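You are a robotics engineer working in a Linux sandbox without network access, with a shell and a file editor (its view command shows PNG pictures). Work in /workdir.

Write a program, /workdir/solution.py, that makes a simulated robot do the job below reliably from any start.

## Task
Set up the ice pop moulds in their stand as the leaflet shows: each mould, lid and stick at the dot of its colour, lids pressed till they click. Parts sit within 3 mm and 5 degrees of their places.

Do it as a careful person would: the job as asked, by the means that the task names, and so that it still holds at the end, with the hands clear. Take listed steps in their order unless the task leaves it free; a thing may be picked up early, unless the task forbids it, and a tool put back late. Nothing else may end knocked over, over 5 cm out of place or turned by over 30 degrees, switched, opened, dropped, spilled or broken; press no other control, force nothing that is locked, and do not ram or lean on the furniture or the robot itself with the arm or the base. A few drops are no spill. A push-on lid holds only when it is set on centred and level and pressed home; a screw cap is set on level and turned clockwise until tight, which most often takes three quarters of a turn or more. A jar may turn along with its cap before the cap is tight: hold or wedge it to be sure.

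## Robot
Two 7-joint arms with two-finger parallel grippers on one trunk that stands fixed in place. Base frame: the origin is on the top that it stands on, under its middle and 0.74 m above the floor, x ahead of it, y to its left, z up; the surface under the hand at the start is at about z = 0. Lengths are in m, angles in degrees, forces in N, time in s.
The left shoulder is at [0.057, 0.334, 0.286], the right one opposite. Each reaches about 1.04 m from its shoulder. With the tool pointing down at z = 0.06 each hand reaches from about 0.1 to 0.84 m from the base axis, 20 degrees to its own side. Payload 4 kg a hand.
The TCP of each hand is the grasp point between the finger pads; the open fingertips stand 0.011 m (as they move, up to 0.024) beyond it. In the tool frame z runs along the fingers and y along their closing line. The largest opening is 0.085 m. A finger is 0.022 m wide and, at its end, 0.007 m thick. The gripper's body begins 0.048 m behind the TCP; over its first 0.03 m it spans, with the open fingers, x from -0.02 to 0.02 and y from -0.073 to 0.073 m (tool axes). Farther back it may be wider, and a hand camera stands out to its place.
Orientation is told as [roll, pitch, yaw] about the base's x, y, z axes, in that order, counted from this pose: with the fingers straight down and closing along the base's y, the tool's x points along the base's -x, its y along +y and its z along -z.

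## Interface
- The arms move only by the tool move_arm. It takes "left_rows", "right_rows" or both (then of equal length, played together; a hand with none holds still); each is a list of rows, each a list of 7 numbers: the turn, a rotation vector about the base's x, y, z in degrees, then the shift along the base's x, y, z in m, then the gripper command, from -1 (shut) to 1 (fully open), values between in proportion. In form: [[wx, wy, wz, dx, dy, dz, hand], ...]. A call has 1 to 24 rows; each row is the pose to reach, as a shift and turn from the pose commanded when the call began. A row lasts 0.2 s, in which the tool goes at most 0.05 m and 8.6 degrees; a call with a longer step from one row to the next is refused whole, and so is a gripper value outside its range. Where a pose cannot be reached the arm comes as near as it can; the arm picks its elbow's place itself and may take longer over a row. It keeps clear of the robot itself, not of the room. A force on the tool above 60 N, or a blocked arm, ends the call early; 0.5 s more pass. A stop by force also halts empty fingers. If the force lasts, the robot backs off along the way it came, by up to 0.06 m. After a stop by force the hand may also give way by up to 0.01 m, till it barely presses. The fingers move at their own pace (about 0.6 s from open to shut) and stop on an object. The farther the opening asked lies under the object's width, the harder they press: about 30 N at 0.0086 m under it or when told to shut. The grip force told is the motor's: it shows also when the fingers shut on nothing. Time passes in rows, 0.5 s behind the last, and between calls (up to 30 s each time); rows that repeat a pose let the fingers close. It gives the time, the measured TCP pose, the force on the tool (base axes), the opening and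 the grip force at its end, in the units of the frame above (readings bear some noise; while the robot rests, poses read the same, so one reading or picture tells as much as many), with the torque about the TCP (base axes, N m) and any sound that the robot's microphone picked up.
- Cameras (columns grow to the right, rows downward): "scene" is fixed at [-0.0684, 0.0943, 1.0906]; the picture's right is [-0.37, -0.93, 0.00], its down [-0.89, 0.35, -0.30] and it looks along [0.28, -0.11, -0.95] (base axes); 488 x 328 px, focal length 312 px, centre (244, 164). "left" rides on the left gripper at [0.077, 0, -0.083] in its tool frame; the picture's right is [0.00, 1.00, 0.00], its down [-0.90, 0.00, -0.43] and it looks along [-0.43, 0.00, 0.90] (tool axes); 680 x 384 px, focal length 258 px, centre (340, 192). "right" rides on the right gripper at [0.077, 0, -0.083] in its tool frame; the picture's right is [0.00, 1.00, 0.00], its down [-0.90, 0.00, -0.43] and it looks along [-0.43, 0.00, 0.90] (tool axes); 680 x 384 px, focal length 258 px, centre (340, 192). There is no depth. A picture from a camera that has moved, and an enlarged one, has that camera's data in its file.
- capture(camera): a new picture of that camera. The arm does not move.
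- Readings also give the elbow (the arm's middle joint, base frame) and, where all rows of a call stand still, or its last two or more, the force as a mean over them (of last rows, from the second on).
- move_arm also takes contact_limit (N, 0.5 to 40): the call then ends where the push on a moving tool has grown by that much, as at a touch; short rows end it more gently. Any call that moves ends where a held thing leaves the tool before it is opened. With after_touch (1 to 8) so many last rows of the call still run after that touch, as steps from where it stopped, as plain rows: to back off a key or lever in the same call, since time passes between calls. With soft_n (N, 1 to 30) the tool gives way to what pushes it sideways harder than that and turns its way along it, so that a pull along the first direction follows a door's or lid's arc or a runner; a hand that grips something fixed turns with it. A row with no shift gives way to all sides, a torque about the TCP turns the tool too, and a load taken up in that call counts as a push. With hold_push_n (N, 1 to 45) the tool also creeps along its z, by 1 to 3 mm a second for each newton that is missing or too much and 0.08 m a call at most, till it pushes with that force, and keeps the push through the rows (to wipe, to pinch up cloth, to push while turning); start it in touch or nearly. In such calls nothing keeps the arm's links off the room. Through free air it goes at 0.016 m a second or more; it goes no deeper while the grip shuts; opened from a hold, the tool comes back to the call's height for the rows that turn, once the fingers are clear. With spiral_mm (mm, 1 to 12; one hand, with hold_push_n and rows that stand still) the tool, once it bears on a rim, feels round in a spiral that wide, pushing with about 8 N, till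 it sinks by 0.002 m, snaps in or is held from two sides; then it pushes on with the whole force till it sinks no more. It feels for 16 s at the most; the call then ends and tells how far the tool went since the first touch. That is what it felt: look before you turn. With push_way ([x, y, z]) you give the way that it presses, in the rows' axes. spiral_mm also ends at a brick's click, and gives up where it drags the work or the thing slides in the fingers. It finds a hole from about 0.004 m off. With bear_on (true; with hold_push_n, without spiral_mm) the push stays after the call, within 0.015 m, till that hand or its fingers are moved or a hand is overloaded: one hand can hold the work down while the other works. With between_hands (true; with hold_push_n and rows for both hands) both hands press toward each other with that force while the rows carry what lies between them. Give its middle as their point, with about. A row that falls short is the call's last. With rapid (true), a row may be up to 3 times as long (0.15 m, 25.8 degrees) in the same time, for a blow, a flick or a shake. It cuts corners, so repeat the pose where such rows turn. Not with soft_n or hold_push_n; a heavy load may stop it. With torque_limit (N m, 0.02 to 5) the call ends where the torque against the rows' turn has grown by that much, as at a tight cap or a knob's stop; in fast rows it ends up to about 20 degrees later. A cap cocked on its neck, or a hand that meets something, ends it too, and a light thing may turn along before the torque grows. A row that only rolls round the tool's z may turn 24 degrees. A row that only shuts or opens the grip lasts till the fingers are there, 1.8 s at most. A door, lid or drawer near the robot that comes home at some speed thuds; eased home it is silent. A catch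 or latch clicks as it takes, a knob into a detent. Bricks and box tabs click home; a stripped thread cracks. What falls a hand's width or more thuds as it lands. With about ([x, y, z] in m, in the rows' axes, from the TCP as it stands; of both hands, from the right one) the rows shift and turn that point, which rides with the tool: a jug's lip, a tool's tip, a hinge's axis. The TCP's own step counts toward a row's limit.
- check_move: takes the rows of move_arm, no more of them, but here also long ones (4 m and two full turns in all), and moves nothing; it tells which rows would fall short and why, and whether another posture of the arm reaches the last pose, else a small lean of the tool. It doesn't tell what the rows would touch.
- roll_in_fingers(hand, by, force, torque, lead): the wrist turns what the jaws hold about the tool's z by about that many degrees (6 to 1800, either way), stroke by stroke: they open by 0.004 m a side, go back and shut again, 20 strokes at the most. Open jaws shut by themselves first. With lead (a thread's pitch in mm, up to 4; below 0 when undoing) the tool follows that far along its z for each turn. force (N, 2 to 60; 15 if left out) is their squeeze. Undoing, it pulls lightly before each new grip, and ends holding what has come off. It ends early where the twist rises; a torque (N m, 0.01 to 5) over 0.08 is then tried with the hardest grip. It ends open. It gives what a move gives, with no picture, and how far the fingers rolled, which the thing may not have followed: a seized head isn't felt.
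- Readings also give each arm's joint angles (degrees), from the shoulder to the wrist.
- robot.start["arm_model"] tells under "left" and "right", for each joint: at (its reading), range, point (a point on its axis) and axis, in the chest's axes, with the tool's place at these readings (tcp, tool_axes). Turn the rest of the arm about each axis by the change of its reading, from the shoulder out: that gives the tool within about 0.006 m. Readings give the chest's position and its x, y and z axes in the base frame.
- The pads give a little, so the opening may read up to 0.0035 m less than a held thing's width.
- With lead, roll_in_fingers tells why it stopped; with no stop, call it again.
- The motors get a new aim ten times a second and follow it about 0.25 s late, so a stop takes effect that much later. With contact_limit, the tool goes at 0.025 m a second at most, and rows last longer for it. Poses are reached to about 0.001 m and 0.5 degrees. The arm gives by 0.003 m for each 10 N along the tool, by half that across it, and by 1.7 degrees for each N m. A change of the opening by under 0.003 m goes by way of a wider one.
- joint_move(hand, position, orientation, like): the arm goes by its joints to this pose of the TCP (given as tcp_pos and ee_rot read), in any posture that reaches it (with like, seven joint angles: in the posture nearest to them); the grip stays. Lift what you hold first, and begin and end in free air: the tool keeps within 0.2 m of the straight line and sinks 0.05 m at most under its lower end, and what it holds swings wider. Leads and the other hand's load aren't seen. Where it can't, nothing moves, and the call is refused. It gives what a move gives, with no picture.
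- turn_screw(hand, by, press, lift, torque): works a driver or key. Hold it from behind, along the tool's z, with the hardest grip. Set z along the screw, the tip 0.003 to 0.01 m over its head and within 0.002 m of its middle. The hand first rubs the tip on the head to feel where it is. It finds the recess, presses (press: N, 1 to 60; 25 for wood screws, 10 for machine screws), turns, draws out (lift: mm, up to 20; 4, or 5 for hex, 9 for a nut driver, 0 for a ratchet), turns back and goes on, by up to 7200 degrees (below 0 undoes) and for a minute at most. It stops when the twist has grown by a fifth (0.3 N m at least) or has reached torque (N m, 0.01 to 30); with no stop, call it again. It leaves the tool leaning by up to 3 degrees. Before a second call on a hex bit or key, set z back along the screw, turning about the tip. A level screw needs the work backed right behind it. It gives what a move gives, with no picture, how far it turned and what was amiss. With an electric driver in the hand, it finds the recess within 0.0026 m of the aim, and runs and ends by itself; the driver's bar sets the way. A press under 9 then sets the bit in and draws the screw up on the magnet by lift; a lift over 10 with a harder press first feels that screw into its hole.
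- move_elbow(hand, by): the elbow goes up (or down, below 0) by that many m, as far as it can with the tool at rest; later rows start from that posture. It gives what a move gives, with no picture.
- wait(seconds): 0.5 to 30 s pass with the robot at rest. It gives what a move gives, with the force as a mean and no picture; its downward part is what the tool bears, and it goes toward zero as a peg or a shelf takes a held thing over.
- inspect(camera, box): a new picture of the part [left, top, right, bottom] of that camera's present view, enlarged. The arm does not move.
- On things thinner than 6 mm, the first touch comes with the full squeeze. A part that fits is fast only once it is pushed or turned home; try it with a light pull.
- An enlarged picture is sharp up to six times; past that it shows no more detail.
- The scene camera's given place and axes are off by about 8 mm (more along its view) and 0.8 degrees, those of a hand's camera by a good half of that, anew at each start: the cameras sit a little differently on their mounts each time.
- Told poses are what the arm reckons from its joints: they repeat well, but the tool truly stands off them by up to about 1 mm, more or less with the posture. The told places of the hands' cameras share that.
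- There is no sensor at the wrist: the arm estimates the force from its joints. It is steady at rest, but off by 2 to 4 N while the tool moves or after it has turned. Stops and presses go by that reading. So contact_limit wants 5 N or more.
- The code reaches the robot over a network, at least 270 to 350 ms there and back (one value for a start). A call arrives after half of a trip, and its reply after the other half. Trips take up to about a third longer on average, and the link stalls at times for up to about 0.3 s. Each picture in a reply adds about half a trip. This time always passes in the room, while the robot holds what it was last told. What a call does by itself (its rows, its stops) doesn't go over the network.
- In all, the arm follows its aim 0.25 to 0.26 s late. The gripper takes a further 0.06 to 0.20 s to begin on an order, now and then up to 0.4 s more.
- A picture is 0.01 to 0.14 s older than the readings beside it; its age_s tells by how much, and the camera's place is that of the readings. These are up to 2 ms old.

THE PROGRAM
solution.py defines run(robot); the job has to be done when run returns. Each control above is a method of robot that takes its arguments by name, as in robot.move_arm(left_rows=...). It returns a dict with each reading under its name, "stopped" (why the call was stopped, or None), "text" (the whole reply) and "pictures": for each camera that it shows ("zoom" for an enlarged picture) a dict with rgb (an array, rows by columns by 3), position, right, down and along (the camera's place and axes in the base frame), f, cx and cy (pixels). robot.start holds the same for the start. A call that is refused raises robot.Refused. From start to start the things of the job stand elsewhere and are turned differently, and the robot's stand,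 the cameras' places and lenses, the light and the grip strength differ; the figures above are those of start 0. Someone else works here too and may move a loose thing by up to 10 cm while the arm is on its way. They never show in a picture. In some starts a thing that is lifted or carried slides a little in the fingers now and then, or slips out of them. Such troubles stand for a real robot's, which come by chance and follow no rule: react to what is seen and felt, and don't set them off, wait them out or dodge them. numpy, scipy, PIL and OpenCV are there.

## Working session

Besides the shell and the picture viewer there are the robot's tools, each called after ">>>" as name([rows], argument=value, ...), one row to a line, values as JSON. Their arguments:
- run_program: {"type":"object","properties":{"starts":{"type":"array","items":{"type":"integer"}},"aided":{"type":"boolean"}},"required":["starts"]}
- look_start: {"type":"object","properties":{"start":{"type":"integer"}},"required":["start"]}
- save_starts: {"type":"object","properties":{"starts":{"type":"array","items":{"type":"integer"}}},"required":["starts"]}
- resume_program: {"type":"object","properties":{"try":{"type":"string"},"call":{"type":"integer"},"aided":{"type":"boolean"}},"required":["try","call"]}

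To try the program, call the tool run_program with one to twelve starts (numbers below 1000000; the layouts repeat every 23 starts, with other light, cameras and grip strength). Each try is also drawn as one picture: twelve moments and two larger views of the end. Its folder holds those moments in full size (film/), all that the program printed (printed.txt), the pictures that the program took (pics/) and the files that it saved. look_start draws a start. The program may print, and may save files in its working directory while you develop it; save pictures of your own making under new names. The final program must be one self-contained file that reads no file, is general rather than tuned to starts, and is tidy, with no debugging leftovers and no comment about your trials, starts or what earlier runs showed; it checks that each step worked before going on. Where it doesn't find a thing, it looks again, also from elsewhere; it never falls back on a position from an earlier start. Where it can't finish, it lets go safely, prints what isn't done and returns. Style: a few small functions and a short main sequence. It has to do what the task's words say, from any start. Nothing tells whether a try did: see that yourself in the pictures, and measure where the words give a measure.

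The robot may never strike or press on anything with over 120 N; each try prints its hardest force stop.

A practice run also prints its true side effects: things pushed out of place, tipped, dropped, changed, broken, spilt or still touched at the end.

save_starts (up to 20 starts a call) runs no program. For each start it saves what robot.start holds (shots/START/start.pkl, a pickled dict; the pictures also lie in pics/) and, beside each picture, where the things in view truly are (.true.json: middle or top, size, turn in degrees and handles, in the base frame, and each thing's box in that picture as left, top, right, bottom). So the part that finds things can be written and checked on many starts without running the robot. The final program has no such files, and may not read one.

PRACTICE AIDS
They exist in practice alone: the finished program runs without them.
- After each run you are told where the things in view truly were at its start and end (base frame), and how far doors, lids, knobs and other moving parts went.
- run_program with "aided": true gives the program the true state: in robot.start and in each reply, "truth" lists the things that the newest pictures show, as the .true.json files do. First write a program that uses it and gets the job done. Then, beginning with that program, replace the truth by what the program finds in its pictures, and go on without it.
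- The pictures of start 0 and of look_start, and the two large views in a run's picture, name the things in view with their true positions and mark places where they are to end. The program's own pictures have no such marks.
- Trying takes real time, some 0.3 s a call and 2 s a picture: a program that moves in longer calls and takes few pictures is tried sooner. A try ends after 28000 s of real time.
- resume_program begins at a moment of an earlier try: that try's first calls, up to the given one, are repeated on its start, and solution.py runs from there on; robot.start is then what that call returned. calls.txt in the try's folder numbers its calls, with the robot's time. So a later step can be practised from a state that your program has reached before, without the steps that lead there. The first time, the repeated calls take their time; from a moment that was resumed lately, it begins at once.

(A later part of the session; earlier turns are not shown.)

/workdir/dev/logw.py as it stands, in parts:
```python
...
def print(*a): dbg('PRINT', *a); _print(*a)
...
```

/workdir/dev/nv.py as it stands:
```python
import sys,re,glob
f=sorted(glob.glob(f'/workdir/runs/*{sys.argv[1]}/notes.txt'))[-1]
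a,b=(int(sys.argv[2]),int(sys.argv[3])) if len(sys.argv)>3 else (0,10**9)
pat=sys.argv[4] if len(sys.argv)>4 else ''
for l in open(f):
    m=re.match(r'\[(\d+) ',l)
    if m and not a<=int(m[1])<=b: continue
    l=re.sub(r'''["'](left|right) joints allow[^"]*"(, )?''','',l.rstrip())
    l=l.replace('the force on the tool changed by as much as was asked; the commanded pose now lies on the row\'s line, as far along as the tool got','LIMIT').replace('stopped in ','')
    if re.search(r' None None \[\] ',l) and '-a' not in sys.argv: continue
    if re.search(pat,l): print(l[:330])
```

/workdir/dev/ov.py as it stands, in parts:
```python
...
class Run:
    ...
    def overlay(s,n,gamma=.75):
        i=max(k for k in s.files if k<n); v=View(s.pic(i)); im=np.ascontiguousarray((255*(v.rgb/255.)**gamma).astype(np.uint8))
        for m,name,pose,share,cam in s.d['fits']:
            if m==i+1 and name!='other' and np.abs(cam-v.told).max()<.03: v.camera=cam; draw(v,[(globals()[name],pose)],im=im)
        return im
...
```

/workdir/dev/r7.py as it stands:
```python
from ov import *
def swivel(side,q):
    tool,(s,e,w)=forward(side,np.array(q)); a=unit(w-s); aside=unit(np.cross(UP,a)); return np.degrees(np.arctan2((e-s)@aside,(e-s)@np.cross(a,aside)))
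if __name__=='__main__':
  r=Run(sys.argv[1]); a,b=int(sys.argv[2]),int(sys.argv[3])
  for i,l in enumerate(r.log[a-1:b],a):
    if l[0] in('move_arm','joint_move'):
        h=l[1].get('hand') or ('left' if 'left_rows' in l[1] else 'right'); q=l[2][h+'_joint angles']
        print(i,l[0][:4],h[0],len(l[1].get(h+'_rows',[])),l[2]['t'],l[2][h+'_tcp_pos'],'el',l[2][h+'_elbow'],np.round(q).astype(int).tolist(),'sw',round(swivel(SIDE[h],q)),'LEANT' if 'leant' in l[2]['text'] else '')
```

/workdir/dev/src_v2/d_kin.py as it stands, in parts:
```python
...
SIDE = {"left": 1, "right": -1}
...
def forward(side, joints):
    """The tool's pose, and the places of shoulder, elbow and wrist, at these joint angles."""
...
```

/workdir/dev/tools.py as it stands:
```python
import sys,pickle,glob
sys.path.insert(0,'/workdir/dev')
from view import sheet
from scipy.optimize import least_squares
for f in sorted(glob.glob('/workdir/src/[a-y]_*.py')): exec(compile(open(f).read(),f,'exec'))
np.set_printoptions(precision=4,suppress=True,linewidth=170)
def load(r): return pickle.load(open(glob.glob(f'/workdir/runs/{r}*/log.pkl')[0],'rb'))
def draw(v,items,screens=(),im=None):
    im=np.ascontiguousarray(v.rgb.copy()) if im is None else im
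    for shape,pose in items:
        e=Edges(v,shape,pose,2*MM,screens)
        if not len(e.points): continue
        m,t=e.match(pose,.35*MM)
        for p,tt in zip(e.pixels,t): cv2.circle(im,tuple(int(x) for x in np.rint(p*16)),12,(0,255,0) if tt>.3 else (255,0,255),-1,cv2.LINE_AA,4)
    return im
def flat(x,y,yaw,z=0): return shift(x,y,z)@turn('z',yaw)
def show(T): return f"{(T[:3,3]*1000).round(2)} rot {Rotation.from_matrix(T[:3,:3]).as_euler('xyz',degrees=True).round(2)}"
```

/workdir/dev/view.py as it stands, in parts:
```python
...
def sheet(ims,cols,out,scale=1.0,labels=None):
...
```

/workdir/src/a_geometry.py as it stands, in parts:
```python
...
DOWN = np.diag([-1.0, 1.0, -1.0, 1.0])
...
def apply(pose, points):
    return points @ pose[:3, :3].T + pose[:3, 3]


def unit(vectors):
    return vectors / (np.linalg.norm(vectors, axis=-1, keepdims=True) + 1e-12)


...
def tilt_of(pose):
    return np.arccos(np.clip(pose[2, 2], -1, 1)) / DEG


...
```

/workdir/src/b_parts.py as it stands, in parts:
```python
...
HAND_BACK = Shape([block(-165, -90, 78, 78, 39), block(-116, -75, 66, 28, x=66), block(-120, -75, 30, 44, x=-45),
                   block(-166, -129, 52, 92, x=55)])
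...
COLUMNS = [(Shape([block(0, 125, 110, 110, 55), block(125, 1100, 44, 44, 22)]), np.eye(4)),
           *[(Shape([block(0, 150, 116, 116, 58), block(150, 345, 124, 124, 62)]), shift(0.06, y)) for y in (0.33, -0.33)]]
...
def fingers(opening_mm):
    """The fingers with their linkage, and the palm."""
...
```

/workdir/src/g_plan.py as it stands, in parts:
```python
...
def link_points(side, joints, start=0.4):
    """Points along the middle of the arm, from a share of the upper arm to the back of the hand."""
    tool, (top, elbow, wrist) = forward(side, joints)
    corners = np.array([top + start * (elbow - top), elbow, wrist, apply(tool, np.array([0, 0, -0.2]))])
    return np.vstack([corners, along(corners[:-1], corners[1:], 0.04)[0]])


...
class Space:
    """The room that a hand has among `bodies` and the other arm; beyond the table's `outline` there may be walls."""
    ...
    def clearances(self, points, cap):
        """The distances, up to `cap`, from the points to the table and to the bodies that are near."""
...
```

>>> run_program(starts=[2,3,5,6,8,11,14,16], aided=true)

```text
start 2: the program ran to its end; ended at 1480 s after 781 calls; force stops 0; side effects: none; picture: runs/016_start2/film.png
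truly, at the start (base frame, m): mould stand middle [0.264, -0.037, 0.043], turned -85.0 degrees; slotted plate middle [0.39, -0.03, 0.005], turned -90.0 degrees; red mould middle [0.257, 0.175, 0.042], turned -100.0 degrees; red stick middle [0.479, -0.325, 0.06], turned -106.0 degrees; orange mould middle [0.136, 0.147, 0.042], turned -2.0 degrees; orange stick middle [0.499, -0.254, 0.06], turned -106.0 degrees; yellow mould middle [0.338, 0.394, 0.042], turned -90.0 degrees; yellow stick middle [0.469, -0.358, 0.06], turned -106.0 degrees; green mould middle [0.189, 0.288, 0.042], turned 59.0 degrees; green stick middle [0.519, -0.182, 0.06], turned -106.0 degrees; blue mould middle [0.344, 0.195, 0.042], turned 10.0 degrees; blue stick middle [0.489, -0.289, 0.06], turned -106.0 degrees; purple mould middle [0.283, 0.331, 0.042], turned -139.0 degrees; purple stick middle [0.509, -0.218, 0.06], turned -106.0 degrees; red lid middle [0.082, -0.221, 0.011], turned -115.0 degrees; orange lid middle [0.206, -0.51, 0.011], turned -102.0 degrees
truly, at the end (base frame, m): mould stand middle [0.264, -0.037, 0.043], turned -85.0 degrees; slotted plate middle [0.268, -0.036, 0.079], turned -85.0 degrees; red mould middle [0.258, 0.079, 0.053], turned -85.0 degrees; red stick middle [0.479, -0.323, 0.06], turned -106.0 degrees; orange mould middle [0.262, 0.034, 0.053], turned 95.0 degrees; orange stick middle [0.263, 0.034, 0.092], turned -85.0 degrees; yellow mould middle [0.266, -0.013, 0.053], turned 95.0 degrees; yellow stick middle [0.266, -0.012, 0.092], turned -85.0 degrees; green mould middle [0.27, -0.058, 0.053], turned 95.0 degrees; green stick middle [0.27, -0.058, 0.092], turned -85.0 degrees; blue mould middle [0.275, -0.105, 0.053], turned -85.0 degrees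; blue stick middle [0.489, -0.29, 0.06], turned -106.0 degrees; purple mould middle [0.279, -0.15, 0.053], turned -85.0 degrees; purple stick middle [0.279, -0.15, 0.092], turned -86.0 degrees; red lid middle [0.258, 0.079, 0.1], turned 95.0 degrees; orange lid middle [0.262, 0.034, 0.1], turned -85.0 degrees
blue lid: the left arm can't move so (it found no way there; nothing moved)
red stick: it is not where it was
red stick: not found
blue stick: it is not where it was
blue stick: not found
not done: ['red stick', 'blue stick']
t 1480 real 1723 cpu 166 calls 781

start 3: the program ran to its end; ended at 937 s after 487 calls; force stops 0; side effects: none; picture: runs/016_start3/film.png
truly, at the start (base frame, m): mould stand middle [0.158, -0.022, 0.043], turned -95.0 degrees; slotted plate middle [0.341, -0.023, 0.005], turned -83.0 degrees; red mould middle [0.355, 0.198, 0.042], turned -9.0 degrees; red stick middle [0.427, -0.4, 0.06], turned -86.0 degrees; orange mould middle [0.266, 0.192, 0.042], turned -167.0 degrees; orange stick middle [0.421, -0.326, 0.06], turned -86.0 degrees; yellow mould middle [0.335, 0.331, 0.042], turned -90.0 degrees; yellow stick middle [0.429, -0.434, 0.06], turned -86.0 degrees; green mould middle [0.198, 0.215, 0.042], turned 85.0 degrees; green stick middle [0.415, -0.252, 0.06], turned -86.0 degrees; blue mould middle [0.496, 0.2, 0.042], turned 44.0 degrees; blue stick middle [0.424, -0.363, 0.06], turned -86.0 degrees; purple mould middle [0.236, 0.275, 0.042], turned -93.0 degrees; purple stick middle [0.418, -0.289, 0.06], turned -86.0 degrees; red lid middle [0.22, -0.299, 0.011], turned -138.0 degrees; orange lid middle [0.253, -0.374, 0.011], turned 7.0 degrees
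truly, at the end (base frame, m): mould stand middle [0.158, -0.022, 0.043], turned -96.0 degrees; slotted plate middle [0.161, -0.022, 0.079], turned -96.0 degrees; red mould middle [0.172, 0.092, 0.053], turned -95.0 degrees; red stick middle [0.172, 0.092, 0.092], turned -95.0 degrees; orange mould middle [0.167, 0.046, 0.053], turned 85.0 degrees; orange stick middle [0.167, 0.046, 0.092], turned -95.0 degrees; yellow mould middle [0.164, 0.0, 0.053], turned -95.0 degrees; yellow stick middle [0.163, 0.0, 0.092], turned -95.0 degrees; green mould middle [0.159, -0.045, 0.053], turned 85.0 degrees; green stick middle [0.158, -0.045, 0.092], turned -95.0 degrees; blue mould middle [0.154, -0.091, 0.053], turned 85.0 degrees; blue stick middle [0.154, -0.09, 0.092], turned -95.0 degrees; purple mould middle [0.15, -0.136, 0.053], turned -96.0 degrees; purple stick middle [0.15, -0.135, 0.092], turned -95.0 degrees; red lid middle [0.172, 0.092, 0.1], turned -95.0 degrees; orange lid middle [0.167, 0.046, 0.1], turned 85.0 degrees
not done: []
t 937 real 1224 cpu 93 calls 487

start 5: the program ran to its end; ended at 900 s after 492 calls; force stops 0; side effects: none; picture: runs/016_start5/film.png
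truly, at the start (base frame, m): mould stand middle [0.195, -0.043, 0.043], turned 107.0 degrees; slotted plate middle [0.372, 0.039, 0.005], turned -84.0 degrees; red mould middle [0.235, 0.173, 0.042], turned -158.0 degrees; red stick middle [0.427, -0.391, 0.06], turned -88.0 degrees; orange mould middle [0.104, 0.195, 0.042], turned -149.0 degrees; orange stick middle [0.424, -0.317, 0.06], turned -88.0 degrees; yellow mould middle [0.456, 0.24, 0.042], turned 162.0 degrees; yellow stick middle [0.429, -0.425, 0.06], turned -88.0 degrees; green mould middle [0.195, 0.26, 0.042], turned 116.0 degrees; green stick middle [0.422, -0.243, 0.06], turned -88.0 degrees; blue mould middle [0.302, 0.261, 0.042], turned 160.0 degrees; blue stick middle [0.426, -0.354, 0.06], turned -88.0 degrees; purple mould middle [0.255, 0.362, 0.042], turned -53.0 degrees; purple stick middle [0.423, -0.28, 0.06], turned -88.0 degrees; red lid middle [0.125, -0.259, 0.011], turned 97.0 degrees; orange lid middle [0.27, -0.441, 0.011], turned -86.0 degrees
truly, at the end (base frame, m): mould stand middle [0.195, -0.043, 0.043], turned 107.0 degrees; slotted plate middle [0.191, -0.045, 0.079], turned -73.0 degrees; red mould middle [0.225, -0.156, 0.053], turned 107.0 degrees; red stick middle [0.226, -0.156, 0.092], turned -73.0 degrees; orange mould middle [0.212, -0.111, 0.053], turned -72.0 degrees; yellow mould middle [0.199, -0.068, 0.053], turned 107.0 degrees; yellow stick middle [0.199, -0.067, 0.092], turned -73.0 degrees; green mould middle [0.184, -0.024, 0.053], turned 107.0 degrees; green stick middle [0.185, -0.024, 0.092], turned -72.0 degrees; blue mould middle [0.171, 0.021, 0.053], turned 107.0 degrees; blue stick middle [0.171, 0.021, 0.092], turned -72.0 degrees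; purple mould middle [0.157, 0.064, 0.053], turned -73.0 degrees; purple stick middle [0.158, 0.065, 0.092], turned -72.0 degrees; red lid middle [0.225, -0.156, 0.1], turned 107.0 degrees; orange lid middle [0.212, -0.111, 0.1], turned -72.0 degrees; yellow lid middle [0.199, -0.068, 0.1], turned -73.0 degrees
not done: []
t 899 real 1121 cpu 75 calls 492

start 6: the program ran to its end; ended at 817 s after 467 calls; force stops 0; side effects: none; picture: runs/016_start6/film.png
truly, at the start (base frame, m): mould stand middle [0.28, -0.122, 0.043], turned -89.0 degrees; slotted plate middle [0.38, -0.128, 0.005], turned -89.0 degrees; red mould middle [0.409, 0.162, 0.042], turned 69.0 degrees; red stick middle [0.426, -0.491, 0.06], turned -88.0 degrees; orange mould middle [0.186, 0.041, 0.042], turned 179.0 degrees; orange stick middle [0.424, -0.417, 0.06], turned -88.0 degrees; yellow mould middle [0.362, 0.26, 0.042], turned 110.0 degrees; yellow stick middle [0.427, -0.526, 0.06], turned -88.0 degrees; green mould middle [0.247, 0.137, 0.042], turned 169.0 degrees; green stick middle [0.422, -0.343, 0.06], turned -88.0 degrees; blue mould middle [0.412, 0.08, 0.042], turned -77.0 degrees; blue stick middle [0.425, -0.454, 0.06], turned -88.0 degrees; purple stick middle [0.423, -0.38, 0.06], turned -88.0 degrees; red lid middle [0.207, -0.387, 0.011], turned 26.0 degrees; orange lid middle [0.238, -0.49, 0.011], turned 154.0 degrees; yellow lid middle [0.104, -0.195, 0.011], turned 93.0 degrees
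truly, at the end (base frame, m): mould stand middle [0.28, -0.122, 0.043], turned -89.0 degrees; slotted plate middle [0.284, -0.122, 0.079], turned -89.0 degrees; red mould middle [0.282, -0.007, 0.053], turned 90.0 degrees; orange mould middle [0.283, -0.053, 0.053], turned 90.0 degrees; orange stick middle [0.283, -0.053, 0.092], turned -90.0 degrees; yellow mould middle [0.283, -0.098, 0.053], turned 91.0 degrees; yellow stick middle [0.283, -0.099, 0.092], turned -89.0 degrees; green mould middle [0.285, -0.146, 0.053], turned 91.0 degrees; green stick middle [0.285, -0.145, 0.092], turned -90.0 degrees; blue mould middle [0.286, -0.191, 0.053], turned -90.0 degrees; blue stick middle [0.286, -0.191, 0.092], turned -90.0 degrees; purple mould middle [0.286, -0.236, 0.053], turned 91.0 degrees; purple stick middle [0.286, -0.236, 0.092], turned -89.0 degrees; red lid middle [0.282, -0.007, 0.1], turned -90.0 degrees; orange lid middle [0.283, -0.053, 0.1], turned -90.0 degrees; yellow lid middle [0.283, -0.098, 0.1], turned -89.0 degrees
not done: []
t 816 real 1031 cpu 54 calls 467

start 8: the program ran to its end; ended at 1539 s after 751 calls; force stops 0; side effects: none; picture: runs/016_start8/film.png
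truly, at the start (base frame, m): mould stand middle [0.259, -0.129, 0.043], turned -80.0 degrees; slotted plate middle [0.399, -0.108, 0.005], turned -84.0 degrees; red mould middle [0.391, 0.105, 0.042], turned 111.0 degrees; red stick middle [0.435, -0.499, 0.06], turned -91.0 degrees; orange mould middle [0.117, 0.014, 0.042], turned -11.0 degrees; orange stick middle [0.436, -0.425, 0.06], turned -91.0 degrees; yellow stick middle [0.434, -0.533, 0.06], turned -91.0 degrees; green mould middle [0.228, 0.121, 0.042], turned -93.0 degrees; green stick middle [0.436, -0.351, 0.06], turned -91.0 degrees; blue mould middle [0.303, 0.182, 0.042], turned -69.0 degrees; blue stick middle [0.435, -0.462, 0.06], turned -91.0 degrees; purple stick middle [0.436, -0.388, 0.06], turned -91.0 degrees; red lid middle [0.218, -0.394, 0.011], turned -62.0 degrees; orange lid middle [0.336, -0.505, 0.011], turned -163.0 degrees; yellow lid middle [0.14, -0.259, 0.011], turned -132.0 degrees; green lid middle [0.367, -0.441, 0.011], turned -105.0 degrees
truly, at the end (base frame, m): mould stand middle [0.259, -0.129, 0.043], turned -80.0 degrees; slotted plate middle [0.263, -0.128, 0.079], turned -80.0 degrees; red mould middle [0.242, -0.014, 0.053], turned 100.0 degrees; red stick middle [0.242, -0.014, 0.092], turned -80.0 degrees; orange mould middle [0.251, -0.06, 0.053], turned -80.0 degrees; orange stick middle [0.251, -0.06, 0.092], turned -80.0 degrees; yellow mould middle [0.258, -0.105, 0.053], turned 100.0 degrees; green mould middle [0.267, -0.15, 0.053], turned -80.0 degrees; green stick middle [0.268, -0.15, 0.092], turned -80.0 degrees; blue mould middle [0.275, -0.195, 0.053], turned -80.0 degrees; blue stick middle [0.274, -0.195, 0.092], turned -80.0 degrees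; purple mould middle [0.284, -0.24, 0.053], turned -79.0 degrees; purple stick middle [0.284, -0.241, 0.092], turned -79.0 degrees; red lid middle [0.242, -0.014, 0.1], turned 100.0 degrees; orange lid middle [0.251, -0.06, 0.1], turned -79.0 degrees; yellow lid middle [0.258, -0.105, 0.1], turned 100.0 degrees
yellow mould: it is not between the fingers
yellow lid: its place doesn't show clearly
yellow lid: its place doesn't show clearly
yellow lid: its place doesn't show clearly
yellow lid: its place doesn't show clearly
yellow lid: its place doesn't show clearly
yellow lid: it is not where it was
not done: []
t 1539 real 1700 cpu 137 calls 751

start 11: the program ran to its end; ended at 1066 s after 556 calls; force stops 0; side effects: none; picture: runs/016_start11/film.png
truly, at the start (base frame, m): mould stand middle [0.266, -0.081, 0.043], turned -98.0 degrees; slotted plate middle [0.401, -0.082, 0.005], turned -90.0 degrees; red mould middle [0.353, 0.131, 0.042], turned 98.0 degrees; red stick middle [0.424, -0.426, 0.06], turned -89.0 degrees; orange mould middle [0.145, 0.027, 0.042], turned 90.0 degrees; orange stick middle [0.422, -0.352, 0.06], turned -89.0 degrees; yellow mould middle [0.382, 0.316, 0.042], turned -57.0 degrees; yellow stick middle [0.425, -0.46, 0.06], turned -89.0 degrees; green mould middle [0.231, 0.22, 0.042], turned 68.0 degrees; green stick middle [0.421, -0.278, 0.06], turned -89.0 degrees; blue mould middle [0.359, 0.231, 0.042], turned -80.0 degrees; blue stick middle [0.423, -0.389, 0.06], turned -89.0 degrees; purple mould middle [0.188, 0.295, 0.042], turned 120.0 degrees; purple stick middle [0.421, -0.315, 0.06], turned -89.0 degrees; red lid middle [0.243, -0.459, 0.011], turned -22.0 degrees; yellow lid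 middle [0.136, -0.24, 0.011], turned 135.0 degrees
truly, at the end (base frame, m): mould stand middle [0.266, -0.081, 0.043], turned -98.0 degrees; slotted plate middle [0.271, -0.082, 0.079], turned -98.0 degrees; red mould middle [0.288, 0.032, 0.053], turned 82.0 degrees; red stick middle [0.287, 0.032, 0.092], turned 82.0 degrees; orange mould middle [0.281, -0.014, 0.053], turned 82.0 degrees; orange stick middle [0.281, -0.014, 0.092], turned -98.0 degrees; yellow mould middle [0.274, -0.059, 0.053], turned -98.0 degrees; yellow stick middle [0.274, -0.058, 0.092], turned -98.0 degrees; green mould middle [0.268, -0.104, 0.053], turned 82.0 degrees; green stick middle [0.269, -0.104, 0.092], turned -98.0 degrees; blue mould middle [0.261, -0.15, 0.053], turned -98.0 degrees; blue stick middle [0.262, -0.15, 0.092], turned -98.0 degrees; purple mould middle [0.255, -0.195, 0.053], turned 82.0 degrees; purple stick middle [0.256, -0.195, 0.092], turned -99.0 degrees; red lid middle [0.288, 0.032, 0.1], turned 82.0 degrees; orange lid middle [0.281, -0.014, 0.1], turned 82.0 degrees
red stick: it is not between the fingers
red stick: it is not where it was
not done: []
t 1066 real 1350 cpu 100 calls 556

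start 14: the program ran to its end; ended at 910 s after 485 calls; force stops 0; side effects: none; picture: runs/016_start14/film.png
truly, at the start (base frame, m): mould stand middle [0.284, -0.02, 0.043], turned -86.0 degrees; slotted plate middle [0.404, -0.046, 0.005], turned -89.0 degrees; red mould middle [0.373, 0.195, 0.042], turned -80.0 degrees; red stick middle [0.436, -0.424, 0.06], turned -98.0 degrees; orange mould middle [0.112, 0.126, 0.042], turned 116.0 degrees; orange stick middle [0.446, -0.35, 0.06], turned -98.0 degrees; yellow mould middle [0.348, 0.36, 0.042], turned -63.0 degrees; yellow stick middle [0.431, -0.458, 0.06], turned -98.0 degrees; green mould middle [0.231, 0.214, 0.042], turned -22.0 degrees; green stick middle [0.456, -0.277, 0.06], turned -98.0 degrees; blue mould middle [0.292, 0.274, 0.042], turned 166.0 degrees; blue stick middle [0.441, -0.387, 0.06], turned -98.0 degrees; purple mould middle [0.14, 0.268, 0.042], turned -172.0 degrees; purple stick middle [0.451, -0.314, 0.06], turned -98.0 degrees; red lid middle [0.16, -0.212, 0.011], turned 166.0 degrees; orange lid middle [0.186, -0.448, 0.011], turned 147.0 degrees
truly, at the end (base frame, m): mould stand middle [0.284, -0.02, 0.043], turned -86.0 degrees; slotted plate middle [0.288, -0.019, 0.079], turned -87.0 degrees; red mould middle [0.282, 0.096, 0.053], turned -87.0 degrees; red stick middle [0.283, 0.096, 0.092], turned -87.0 degrees; orange mould middle [0.285, 0.049, 0.053], turned 93.0 degrees; orange stick middle [0.285, 0.049, 0.092], turned -87.0 degrees; yellow mould middle [0.287, 0.005, 0.053], turned -87.0 degrees; yellow stick middle [0.287, 0.005, 0.092], turned -87.0 degrees; green mould middle [0.289, -0.042, 0.053], turned -86.0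 degrees; green stick middle [0.29, -0.042, 0.092], turned -87.0 degrees; blue mould middle [0.292, -0.088, 0.053], turned 93.0 degrees; blue stick middle [0.292, -0.088, 0.092], turned -87.0 degrees; purple mould middle [0.296, -0.134, 0.053], turned -87.0 degrees; purple stick middle [0.296, -0.134, 0.092], turned -86.0 degrees; red lid middle [0.282, 0.096, 0.1], turned 93.0 degrees; orange lid middle [0.285, 0.049, 0.1], turned -87.0 degrees
not done: []
t 910 real 1138 cpu 89 calls 485

start 16: the program ran to its end; ended at 928 s after 507 calls; force stops 0; side effects: none; picture: runs/016_start16/film.png
truly, at the start (base frame, m): mould stand middle [0.263, -0.08, 0.043], turned 89.0 degrees; slotted plate middle [0.404, -0.104, 0.005], turned -88.0 degrees; red mould middle [0.417, 0.148, 0.042], turned 88.0 degrees; red stick middle [0.419, -0.482, 0.06], turned -97.0 degrees; orange mould middle [0.103, 0.169, 0.042], turned -68.0 degrees; orange stick middle [0.427, -0.408, 0.06], turned -97.0 degrees; yellow mould middle [0.242, 0.336, 0.042], turned 10.0 degrees; yellow stick middle [0.414, -0.516, 0.06], turned -97.0 degrees; green mould middle [0.197, 0.184, 0.042], turned -5.0 degrees; green stick middle [0.436, -0.335, 0.06], turned -97.0 degrees; blue mould middle [0.289, 0.157, 0.042], turned 177.0 degrees; blue stick middle [0.423, -0.445, 0.06], turned -97.0 degrees; purple mould middle [0.137, 0.251, 0.042], turned 61.0 degrees; purple stick middle [0.432, -0.371, 0.06], turned -97.0 degrees; red lid middle [0.038, -0.244, 0.011], turned -64.0 degrees; orange lid middle [0.349, -0.446, 0.011], turned 146.0 degrees
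truly, at the end (base frame, m): mould stand middle [0.263, -0.08, 0.043], turned 89.0 degrees; slotted plate middle [0.259, -0.08, 0.079], turned -91.0 degrees; red mould middle [0.257, -0.195, 0.053], turned 89.0 degrees; orange mould middle [0.258, -0.15, 0.053], turned -91.0 degrees; orange stick middle [0.258, -0.15, 0.092], turned -92.0 degrees; yellow mould middle [0.259, -0.103, 0.053], turned 89.0 degrees; yellow stick middle [0.259, -0.103, 0.092], turned -92.0 degrees; green mould middle [0.258, -0.057, 0.053], turned 89.0 degrees; green stick middle [0.259, -0.057, 0.092], turned -91.0 degrees; blue mould middle [0.259, -0.012, 0.053], turned 89.0 degrees; blue stick middle [0.259, -0.012, 0.092], turned -91.0 degrees; purple mould middle [0.261, 0.036, 0.053], turned 89.0 degrees; purple stick middle [0.261, 0.035, 0.092], turned -91.0 degrees; red lid middle [0.257, -0.195, 0.1], turned -91.0 degrees; orange lid middle [0.258, -0.15, 0.1], turned -92.0 degrees; yellow lid middle [0.259, -0.103, 0.1], turned 88.0 degrees
not done: []
t 928 real 1197 cpu 88 calls 507
```

```bash
cd /workdir/dev && python3 nv.py 016_start2 0 9999 "PRINT|REFUSED|====.*(stick|blue lid)|examine|any_pose|stray|review|locate.*stick" | cut -c1-230 | head -60; echo; python3 nv.py 016_start11 0 9999 "PRINT|REFUSED|====.*(red stick)|examine|any_pose|stray|review|thud|left the" | cut -c1-230
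```

```text
[34 t96] locate red stick [479.5, -324.0, 2.7] r[-0.0, -0.8, 74.1]
[34 t96] locate orange stick [499.1, -252.5, 2.7] r[0.2, -0.6, 73.9]
[34 t96] locate yellow stick [468.9, -357.5, 1.9] r[0.7, 0.5, 74.8]
[34 t96] locate green stick [519.5, -181.0, 2.7] r[0.4, -0.7, 73.7]
[34 t96] locate blue stick [489.8, -288.6, 2.9] r[-0.1, -0.7, 73.9]
[34 t96] locate purple stick [508.6, -217.0, 3.2] r[0.3, -0.7, 74.8]
[296 t560] choose ==== blue lid left w14 o28 lean12 cost2.0 at [178.6, -314.2, -0.6] r[0.0, -0.0, 94.8]
[310 t596] REFUSED joint_move it found no way there; nothing moved
[313 t601] REFUSED joint_move it found no way there; nothing moved
[313 t601] PRINT blue lid: the left arm can't move so (it found no way there; nothing moved)
[334 t654] review v4 missing []
[334 t654] choose ==== blue lid right w14 o28 lean35 cost2.9 at [178.4, -315.3, 0.3] r[0.1, -0.0, 94.2]
[380 t721] choose ==== red stick right w6 o20 lean0 cost0.4 at [479.5, -324.0, 2.7] r[-0.0, -0.8, 74.1]
[384 t726] PRINT red stick: it is not where it was
[398 t764] review v4 missing ['red stick']
[398 t764] stray_paint red stick [[0.48, -0.325, 0.088], [0.49, -0.345, 0.004]]
[411 t784] examine red stick guess [480.0, -325.0, 33.0] r[0.0, 0.0, 0.0] -> None
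[424 t802] examine red stick guess [490.0, -345.0, -51.0] r[0.0, 0.0, 0.0] -> None
[438 t844] review v8 missing ['red stick']
[438 t844] stray_paint red stick [[0.48, -0.325, 0.088], [0.49, -0.345, 0.004]]
[453 t870] examine red stick guess [480.0, -325.0, 33.0] r[0.0, 0.0, 0.0] -> None
[466 t890] examine red stick guess [490.0, -345.0, -51.0] r[0.0, 0.0, 0.0] -> None
[478 t918] review v12 missing ['red stick']
[478 t918] stray_paint red stick [[0.48, -0.325, 0.088]]
[491 t943] examine red stick guess [480.0, -325.0, 33.0] r[0.0, 0.0, 0.0] -> None
[505 t975] review v16 missing ['red stick']
[505 t975] stray_paint red stick [[0.48, -0.325, 0.088]]
[520 t1007] examine red stick guess [480.0, -325.0, 33.0] r[0.0, 0.0, 0.0] -> None
[520 t1007] PRINT red stick: not found
[520 t1007] choose ==== orange stick right w6 o20 lean0 cost0.2 at [499.1, -252.5, 2.7] r[0.2, -0.6, 73.9]
[542 t1043] choose ==== yellow stick right w6 o20 lean0 cost0.1 at [468.9, -357.5, 1.9] r[0.7, 0.5, 74.8]
[561 t1074] choose ==== green stick right w6 o20 lean0 cost0.3 at [519.5, -181.0, 2.7] r[0.4, -0.7, 73.7]
[580 t1104] choose ==== blue stick right w6 o20 lean0 cost0.1 at [489.8, -288.6, 2.9] r[-0.1, -0.7, 73.9]
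[584 t1110] PRINT blue stick: it is not where it was
[598 t1148] review v4 missing ['red stick', 'blue stick']
[598 t1148] stray_paint red stick [[0.48, -0.32, 0.088], [0.495, -0.34, 0.004]]
[611 t1168] examine red stick guess [480.0, -320.0, 33.0] r[0.0, 0.0, 0.0] -> None
[624 t1185] any_pose 4 0.60 paint 0.96 tilt 5 low 5.1
[624 t1185] examine red stick guess [495.0, -340.0, -51.0] r[0.0, 0.0, 0.0] -> [476.1, -327.0, 5.2] r[-1.2, -4.6, -106.0]
[624 t1185] stray_paint blue stick [[0.49, -0.29, 0.088], [0.52, -0.305, 0.004]]
[637 t1202] examine blue stick guess [490.0, -290.0, 33.0] r[0.0, 0.0, 0.0] -> None
[650 t1221] examine blue stick guess [520.0, -305.0, -51.0] r[0.0, 0.0, 0.0] -> None
[664 t1262] review v8 missing ['blue stick']
[664 t1262] stray_paint blue stick [[0.49, -0.29, 0.088], [0.52, -0.305, 0.004], [0.245, -0.11, 0.088]]
[679 t1290] examine blue stick guess [490.0, -290.0, 33.0] r[0.0, 0.0, 0.0] -> None
[692 t1309] examine blue stick guess [520.0, -305.0, -51.0] r[0.0, 0.0, 0.0] -> None
[705 t1329] examine blue stick guess [245.0, -110.0, 33.0] r[0.0, 0.0, 0.0] -> None
[717 t1354] review v12 missing ['blue stick']
[717 t1354] stray_paint blue stick [[0.49, -0.29, 0.095]]
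[730 t1378] examine blue stick guess [490.0, -290.0, 40.0] r[0.0, 0.0, 0.0] -> None
[744 t1410] review v16 missing ['blue stick']
[744 t1410] stray_paint blue stick [[0.49, -0.29, 0.095]]
[759 t1441] examine blue stick guess [490.0, -290.0, 40.0] r[0.0, 0.0, 0.0] -> None
[759 t1441] PRINT blue stick: not found
[759 t1441] choose ==== purple stick right w6 o20 lean0 cost0.2 at [508.6, -217.0, 3.2] r[0.3, -0.7, 74.8]
[781 t1480] PRINT not done: ['red stick', 'blue stick']

[355 t665] choose ==== red stick right w6 o20 lean0 cost0.4 at [424.2, -426.8, 5.4] r[-0.0, -0.2, 90.9]
[368 t690]     right None stopped (right hand): the held thing left the tool; the commanded pose is now the measured one ['heard: thud'] [0.2942, 0.0268, 0.283] F [0.4, 0.9, -3.3] w 0.0
[368 t690] PRINT red stick: it is not between the fingers
[382 t730] review v4 missing ['red stick']
[382 t730] stray_paint red stick [[0.335, 0.07, 0.004], [0.35, 0.025, 0.074]]
[395 t750] any_pose 4 0.93 paint 1.00 tilt 80 low -0.6
[395 t750] examine red stick guess [335.0, 70.0, -51.0] r[0.0, 0.0, 0.0] -> [364.3, 0.5, 0.0] r[-14.5, -80.1, -51.5]
[395 t750] choose ==== red stick right w14 o28 lean40 cost6.3 at [364.3, 0.5, 0.0] r[-14.5, -80.1, -51.5]
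[403 t773] PRINT red stick: it is not where it was
[419 t813] review v4 missing ['red stick']
[419 t813] stray_paint red stick [[0.33, 0.075, 0.004], [0.37, 0.0, 0.004], [0.345, 0.035, 0.081]]
[432 t833] any_pose 4 0.95 paint 1.00 tilt 80 low 0.1
[432 t833] examine red stick guess [330.0, 75.0, -51.0] r[0.0, 0.0, 0.0] -> [364.2, 0.6, 0.7] r[-10.0, -80.3, -56.1]
[432 t833] choose ==== red stick right w14 o28 lean40 cost7.7 at [364.2, 0.6, 0.7] r[-10.0, -80.3, -56.1]
[556 t1066] PRINT not done: []
```

```bash
cd /workdir/dev && python3 nv.py 016_start8 0 9999 "PRINT|REFUSED|====.*(yellow)|examine|any_pose|stray|review|thud|left the" | cut -c1-250; for s in 3 5 6 14 16; do python3 nv.py 016_start$s 0 9999 "PRINT|REFUSED|examine|any_pose|stray|review|thud|left the" | cut -c1-250; done
```

```text
[112 t237] choose ==== yellow mould right w50 o64 lean0 cost1.5 at [214.0, 308.9, 0.3] r[0.5, 0.2, -9.9]
[125 t270]     right None row 3 (right hand): the held thing left the tool; the commanded pose is now the measured one [] [0.2155, 0.3069, 0.2211] F [2.5, 0.5, -1.9] w 0.0
[130 t284] PRINT yellow mould: it is not between the fingers
[144 t320] review v4 missing ['yellow mould']
[144 t320] stray_paint yellow mould [[0.2, 0.35, 0.004], [0.22, 0.3, 0.06], [0.235, 0.25, 0.116]]
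[158 t350] any_pose 3 0.93 paint 0.95 tilt 0 low 0.2
[158 t350] examine yellow mould guess [200.0, 350.0, -38.0] r[0.0, 0.0, 0.0] -> [213.6, 307.8, 0.3] r[0.1, 0.3, -9.3]
[158 t350] choose ==== yellow mould left w50 o64 lean24 cost2.9 at [213.6, 307.8, 0.3] r[0.1, 0.3, -9.3]
[292 t602] choose ==== yellow lid left w24 o38 lean35 cost6.6 at [139.8, -258.1, 0.5] r[0.0, -0.3, -131.7]
[314 t638] PRINT yellow lid: its place doesn't show clearly
[334 t686] review v4 missing []
[334 t686] choose ==== yellow lid right w24 o38 lean35 cost9.3 at [139.8, -259.2, 0.8] r[0.0, 0.0, -131.7]
[353 t723] PRINT yellow lid: its place doesn't show clearly
[373 t780] review v4 missing []
[373 t780] choose ==== yellow lid left w24 o38 lean35 cost9.6 at [140.2, -259.6, 0.2] r[0.1, -0.0, -131.7]
[395 t823] PRINT yellow lid: its place doesn't show clearly
[415 t872] review v4 missing []
[415 t872] choose ==== yellow lid right w24 o38 lean35 cost12.3 at [139.4, -260.0, 0.6] r[0.0, 0.1, -131.9]
[434 t908] PRINT yellow lid: its place doesn't show clearly
[454 t965] review v4 missing []
[454 t965] choose ==== yellow lid left w24 o38 lean35 cost12.7 at [139.8, -260.8, 0.2] r[0.1, 0.0, -131.8]
[476 t1012] PRINT yellow lid: its place doesn't show clearly
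[496 t1060] review v4 missing []
[496 t1060] choose ==== yellow lid right w24 o38 lean35 cost15.4 at [138.8, -261.2, 0.7] r[0.0, 0.1, -131.7]
[503 t1081] PRINT yellow lid: it is not where it was
[518 t1126] review v4 missing ['yellow lid']
[518 t1126] stray_paint yellow lid [[0.18, -0.295, 0.004], [0.2, -0.29, 0.046], [0.22, -0.285, 0.088]]
[528 t1160] any_pose 3 0.72 paint 0.99 tilt 0 low 1.2
[528 t1160] examine yellow lid guess [180.0, -295.0, -7.0] r[0.0, 0.0, 0.0] -> [176.6, -295.3, 1.2] r[-0.1, -0.1, -131.6]
[528 t1160] choose ==== yellow lid left w14 o28 lean12 cost4.7 at [176.6, -295.3, 1.2] r[-0.1, -0.1, -131.6]
[673 t1412] choose ==== yellow stick right w6 o20 lean0 cost0.1 at [433.1, -530.0, 4.6] r[-0.1, 0.0, -90.6]
[751 t1539] PRINT not done: []
[487 t937] PRINT not done: []
[490 t891] any_pose 4 0.71 paint 1.00 tilt 0 low 37.0
[490 t891] examine purple stick guess [157.8, 64.4, 37.8] r[-0.0, 0.1, -72.8] -> [157.4, 65.1, 37.0] r[0.1, -0.0, -71.1]
[492 t899] PRINT not done: []
[467 t816] PRINT not done: []
[485 t910] PRINT not done: []
[359 t687] REFUSED joint_move it found no way there; nothing moved
[507 t928] PRINT not done: []
```

```bash
cd /workdir/dev && python3 nv.py 016_start2 380 384 | cut -c1-200;  python3 nv.py 016_start2 520 530 | cut -c1-200; python3 nv.py 016_start2 580 584 | cut -c1-200; python3 nv.py 016_start2 0 35 "calib|fit_pads|block"; python3 ov.py 016_start2 "[384,584,402,405]" 2 1.0
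```

```text
[380 t721] fit LID v1 1.00 d[-0.2, 0.2, -0.1] r[0.1, 0.0, -0.3]
[380 t721] choose ==== red stick right w6 o20 lean0 cost0.4 at [479.5, -324.0, 2.7] r[-0.0, -0.8, 74.1]
[384 t726] fit STICK v1 0.51 d[1.0, 0.8, 0.2] r[0.0, -0.6, -0.4]
[384 t726] PRINT red stick: it is not where it was
[520 t1007] examine red stick guess [480.0, -325.0, 33.0] r[0.0, 0.0, 0.0] -> None
[520 t1007] PRINT red stick: not found
[520 t1007] choose ==== orange stick right w6 o20 lean0 cost0.2 at [499.1, -252.5, 2.7] r[0.2, -0.6, 73.9]
[524 t1016] fit STICK v1 0.79 d[0.8, 1.0, 0.6] r[-0.1, -0.8, -0.4]
[525 t1019]     right 8.0 None [] [0.4976, -0.2546, 0.116] F [-0.7, -0.7, 2.0] w 0.0207
[526 t1019] fit STICK v1 1.00 d[0.1, -0.2, 1.0] r[-0.1, -0.2, 0.6]
[527 t1021]     right 8.0 None [] [0.4988, -0.2542, 0.1173] F [0.2, 0.1, -0.4] w 0.0207
[580 t1104] fit STICK v1 0.88 d[0.3, -0.4, 0.3] r[0.0, -0.1, -0.7]
[580 t1104] fit STICK v1 0.88 d[0.3, -0.4, 0.1] r[-0.0, -0.1, -0.7]
[580 t1104] choose ==== blue stick right w6 o20 lean0 cost0.1 at [489.8, -288.6, 2.9] r[-0.1, -0.7, 73.9]
[584 t1110] fit STICK v1 0.48 d[-0.1, 0.5, 0.3] r[0.1, -0.8, -0.1]
[584 t1110] PRINT blue stick: it is not where it was
[19 t56] fit_pads [4.6, 5.8, -1.9] r[-0.1, -0.1, 0.0] 0.90
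[34 t96] fit_pads [-7.2, -4.4, 2.3] r[-0.1, 0.1, 0.0] 0.88
[34 t96] calibrate [4.9, 5.5, -1.8] r[-0.2, -0.2, 0.2]
[34 t96] calibrate [-7.0, -4.9, 2.4] r[-0.4, 0.1, 0.2]
[34 t96] locate block [494.8, -269.4, -2.4] r[-0.0, -0.1, 74.1]
```

View /workdir/dev/a.png

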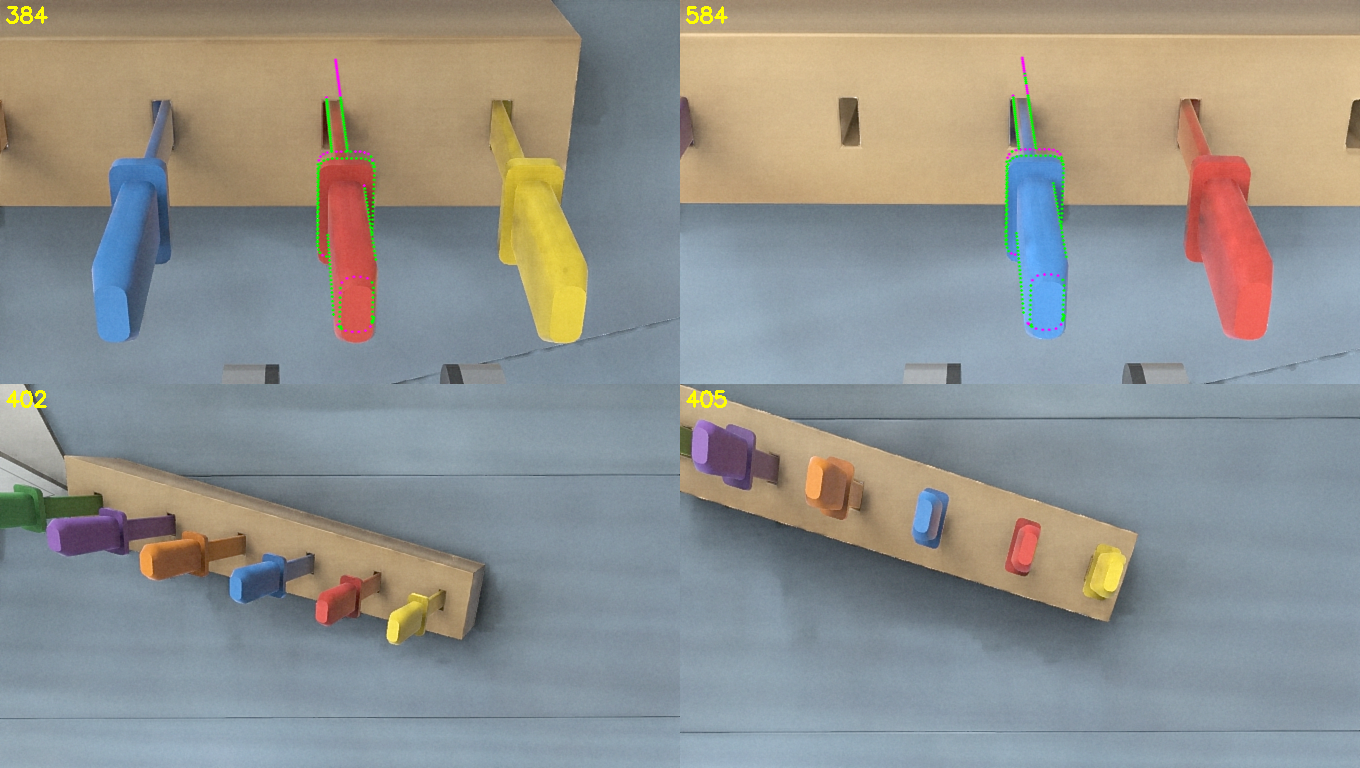

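```bash
cd /workdir/dev && cat > p5.py <<'E'
from r7 import *
for name in sys.argv[1:]:
  r=Run(name)
  for i,l in enumerate(r.log):
    if isinstance(l[2],tuple):
        h=l[1]['hand']; prev=[m for m in r.log[:i] if isinstance(m[2],dict) and m[0] in('move_arm','joint_move')][-1][2]
        q0=np.array(prev[h+'_joint angles']); q1=np.array(l[1]['like']); o='left' if h=='right' else 'right'
        mid=np.array([forward(SIDE[h],j)[0][:3,3] for j in np.linspace(q0,q1,30)]); d=unit(mid[-1]-mid[0]); dev=np.linalg.norm(np.cross(mid-mid[0],d),axis=1).max(); sink=min(mid[0,2],mid[-1,2])-mid[:,2].min()
        print(name,i+1,h,q0.round(),q1.round(),mid[0].round(3),mid[-1].round(3),'dev',dev.round(3),sink.round(3),'tilt',round(tilt_of(forward(SIDE[h],q1)[0]@DOWN)),'other',np.round(prev[o+'_joint angles']))
        class H: side=SIDE[h]
        sp=Space(H,COLUMNS,np.array(prev[o+'_joint angles']),np.array([[1,0,-2.]]))
        pts=np.vstack([fingers(14).skin,HAND_BACK.skin])
        print([ (round(min(sp.clearances(apply(forward(SIDE[h],j)[0],pts),.1))*1000), round(min(sp.clearances(link_points(SIDE[h],j),.2))*1000)) for j in np.linspace(q0,q1,10)])
E
python3 p5.py 016_start2 016_start16; python3 r7.py 016_start2 300 309;  python3 nv.py 016_start16 340 365 "====|REF"
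```

```text
016_start2 310 left [ 74.  58.  -0.  25. -12. 100. -80.] [78. 71.  0. 38. 41. 93. 56.] [ 0.182 -0.314  0.248] [ 0.387 -0.219  0.103] dev 0.024 0.0 tilt 45 other [-14. -20.   1.  60.   0.  90.   0.]
[(18, 80), (31, 83), (52, 85), (67, 87), (75, 89), (95, 91), (95, 93), (86, 90), (81, 85), (79, 81)]
016_start2 313 left [ 74.  58.  -0.  25. -12. 100. -80.] [ 78.  -2.  -0.  68.  52.  90. -38.] [ 0.182 -0.315  0.248] [0.374 0.04  0.655] dev 0.042 0.0 tilt 56 other [-14. -20.   1.  60.   0.  90.   0.]
[(18, 80), (35, 69), (63, 60), (100, 73), (100, 84), (100, 93), (100, 100), (100, 105), (100, 108), (100, 108)]
016_start16 359 left [73. 62. -1. 23.  1. 95. 60.] [ 76. -10.   0.  71. -17.  57.  -2.] [ 0.261 -0.324  0.194] [ 0.105 -0.147  0.718] dev 0.077 0.0 tilt 64 other [-14. -20.   0.  60.   0.  90.   0.]
[(52, 88), (48, 75), (46, 61), (58, 72), (63, 85), (69, 96), (65, 103), (67, 107), (78, 105), (47, 92)]
300 join l 0 575.4 [0.5955, 0.1054, 0.6215] el [0.1409, 0.3031, 0.6979] [22, 12, -1, 51, 1, 73, -67] sw 1 
301 join l 0 578.8 [0.1818, -0.3134, 0.1496] el [0.166, -0.01, 0.5111] [74, 58, 0, 43, -12, 82, -77] sw 0 
302 move l 3 580.3 [0.1819, -0.3142, 0.0872] el [0.1698, -0.021, 0.491] [73, 61, -1, 48, -12, 74, -75] sw 1 
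304 move l 3 583.6 [0.1823, -0.3149, 0.0367] el [0.1741, -0.032, 0.4671] [73, 64, -1, 50, -12, 69, -73] sw 1 
306 move l 1 585.5 [0.1823, -0.315, 0.0376] el [0.1741, -0.032, 0.4671] [73, 64, -1, 50, -12, 69, -73] sw 1 
307 move l 4 587.1 [0.1826, -0.3155, 0.0828] el [0.1712, -0.023, 0.487] [73, 61, -1, 47, -12, 74, -74] sw 1 
308 move l 3 588.5 [0.1825, -0.3148, 0.1625] el [0.1669, -0.009, 0.511] [73, 58, 0, 41, -11, 84, -76] sw 0 
309 join l 0 596.4 [0.1807, -0.3149, 0.2493] el [0.165, -0.0091, 0.5119] [74, 58, 0, 25, -12, 100, -80] sw 0 
[345 t654] choose ==== purple lid left w14 o28 lean0 cost0.9 at [257.5, -326.7, -1.6] r[0.3, 0.3, -44.0]
[359 t687] REFUSED joint_move it found no way there; nothing moved
```

```bash
cd /workdir/dev && python3 nv.py 016_start8 300 314 | cut -c1-160| head -24; python3 nv.py 016_start11 400 403; python3 nv.py 016_start11 436 460 | cut -c1-200 | head -30; python3 - <<'E'
from ov import *
a=Run('016_start8'); b=Run('016_start11')
sheet([a.overlay(306),a.overlay(307),a.overlay(346),b.overlay(388),b.overlay(403),b.overlay(440)],3,'/workdir/dev/a.png',.75,[306,307,346,388,403,440])
E
```

```text
[300 t618] fit LID v1 1.00 d[1.0, 0.8, 0.3] r[-0.0, 0.2, 0.0]
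[301 t621]     left 8.0 None [] [0.1459, -0.2533, 0.0376] F [-0.8, -3.0, -3.0] w 0.038
[302 t621] fit LID v1 0.93 d[-0.1, -0.1, 0.0] r[-0.0, 0.1, 0.0]
[310 t635] fit other v1 0.88 d[-0.4, -0.1, 0.8] r[0.0, -0.0, 0.1]
[311 t635] fit LID v1 0.76 d[-0.2, -0.1, -0.7] r[-0.2, -0.6, -0.4]
[311 t635] fit LID v1 0.74 d[-0.2, -0.1, -0.7] r[-0.2, -0.6, -0.4]
[311 t635] fit LID v1 0.76 d[-3.3, -0.1, -0.1] r[-0.2, 7.4, -0.4]
[311 t635] fit LID v1 0.66 d[3.0, -0.2, -0.8] r[-0.1, -8.5, -0.4]
[311 t635] fit LID v1 0.49 d[-4.3, -0.2, 2.4] r[-0.2, 3.3, -0.3]
[311 t635] fit LID v1 0.49 d[3.9, -0.1, 0.6] r[-0.0, -2.5, -0.3]
[311 t635] fit LID v1 0.37 d[2.6, 0.2, -9.9] r[0.0, -2.9, -0.0]
[311 t635] fit LID v1 0.53 d[-8.6, -0.6, 14.2] r[-0.0, 7.2, 0.1]
[311 t635] fit LID v1 0.51 d[1.2, -0.3, -4.3] r[-0.1, -0.1, 0.0]
[311 t635] fit LID v1 0.53 d[-7.1, -0.7, 12.4] r[-0.0, -2.8, 0.1]
[311 t635] measure_load [-15.4, 0.1, 35.2] r[179.6, -34.7, 0.4] q[30.0, 23.0, -34.0, 128.0, -58.0, 0.0, 80.0]
[311 t635] fit MOULD v1 0.00 d[0.0, 0.0, 0.0] r[0.0, 0.0, -0.0]
[311 t635] fit MOULD v1 0.00 d[0.0, 0.0, 0.0] r[0.0, 0.0, -0.0]
[311 t635] fit MOULD v1 0.00 d[0.0, 0.0, 0.0] r[0.0, 0.0, -0.0]
[313 t638] fit other v1 0.87 d[0.0, 0.1, 0.1] r[0.0, 0.0, 0.0]
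[314 t638] fit LID v1 0.68 d[-0.0, -0.1, 0.1] r[-0.2, 0.0, -0.4]
[314 t638] fit LID v1 0.67 d[-0.0, -0.1, 0.1] r[-0.2, 0.0, -0.4]
[314 t638] fit LID v1 0.71 d[-3.1, -0.1, 0.6] r[-0.2, 8.0, -0.4]
[314 t638] fit LID v1 0.63 d[3.2, -0.2, -0.1] r[-0.1, -7.9, -0.3]
[314 t638] fit LID v1 0.46 d[-4.0, -0.3, 3.4] r[-0.1, 3.5, -0.3]
[401 t769] fit STICK v1 0.92 d[1.0, 0.2, 0.6] r[-0.1, -0.1, -0.2]
[402 t773]     right 8.0 None [] [0.3213, 0.0979, 0.0301] F [-1.5, 0.7, 0.6] w 0.0283
[403 t773] fit STICK v1 0.59 d[-0.3, -3.8, 1.7] r[-2.9, 0.1, -0.6]
[403 t773] PRINT red stick: it is not where it was
[438 t855] fit STICK v1 0.98 d[0.1, -0.0, 0.1] r[-0.0, 0.0, -0.0]
[439 t859]     right 8.0 None [] [0.3213, 0.098, 0.0296] F [-1.3, -0.1, 0.6] w 0.0276
[440 t859] fit STICK v1 0.87 d[-0.2, 0.3, -0.1] r[-0.0, 0.0, -0.0]
[448 t877] fit other v1 0.77 d[0.7, -0.7, -0.3] r[0.4, 0.0, 0.0]
[449 t877] fit STICK v1 0.96 d[-6.9, -0.5, -0.4] r[-0.2, 3.2, 0.0]
[449 t877] measure_load [56.3, 0.5, 95.2] r[179.8, 36.7, -0.0] q[38.0, 3.0, 0.0, 130.0, -60.0, 31.0, -87.0]
[449 t877] fit LID v1 0.98 d[-0.2, -0.0, -0.4] r[0.1, -0.1, 0.4]
[450 t880]     right 8.0 None [] [0.2851, 0.0203, 0.2257] F [-0.6, -0.3, 1.1] w 0.0148
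[451 t880] fit STICK v1 0.92 d[-0.3, -0.4, 0.0] r[-0.2, 0.2, 0.0]
[451 t880] measure_load [56.1, 0.4, 95.3] r[179.8, 36.5, -0.0] q[39.0, 6.0, -1.0, 131.0, -61.0, 27.0, -86.0]
[451 t880] fit LID v2 0.97 d[0.1, -0.1, 0.2] r[0.1, -0.1, -0.1]
[452 t885]     right 8.0 row 4 (right hand): LIMIT [] [0.2855, 0.0208, 0.1469] F [0.3, -0.9, -1.0] w 0.0148
[455 t888] fit STICK v1 0.91 d[-0.2, 0.2, 0.1] r[-0.2, 0.2, -0.1]
[455 t888] choose ==== orange stick right w6 o20 lean0 cost0.2 at [422.1, -352.8, 5.3] r[0.3, -0.4, 91.0]
[459 t896] fit STICK v1 0.99 d[1.3, 0.1, 0.2] r[-0.0, -0.7, 0.3]
[460 t900]     right 8.0 None [] [0.4222, -0.3532, 0.1189] F [0.1, -1.4, 0.9] w 0.0203
```

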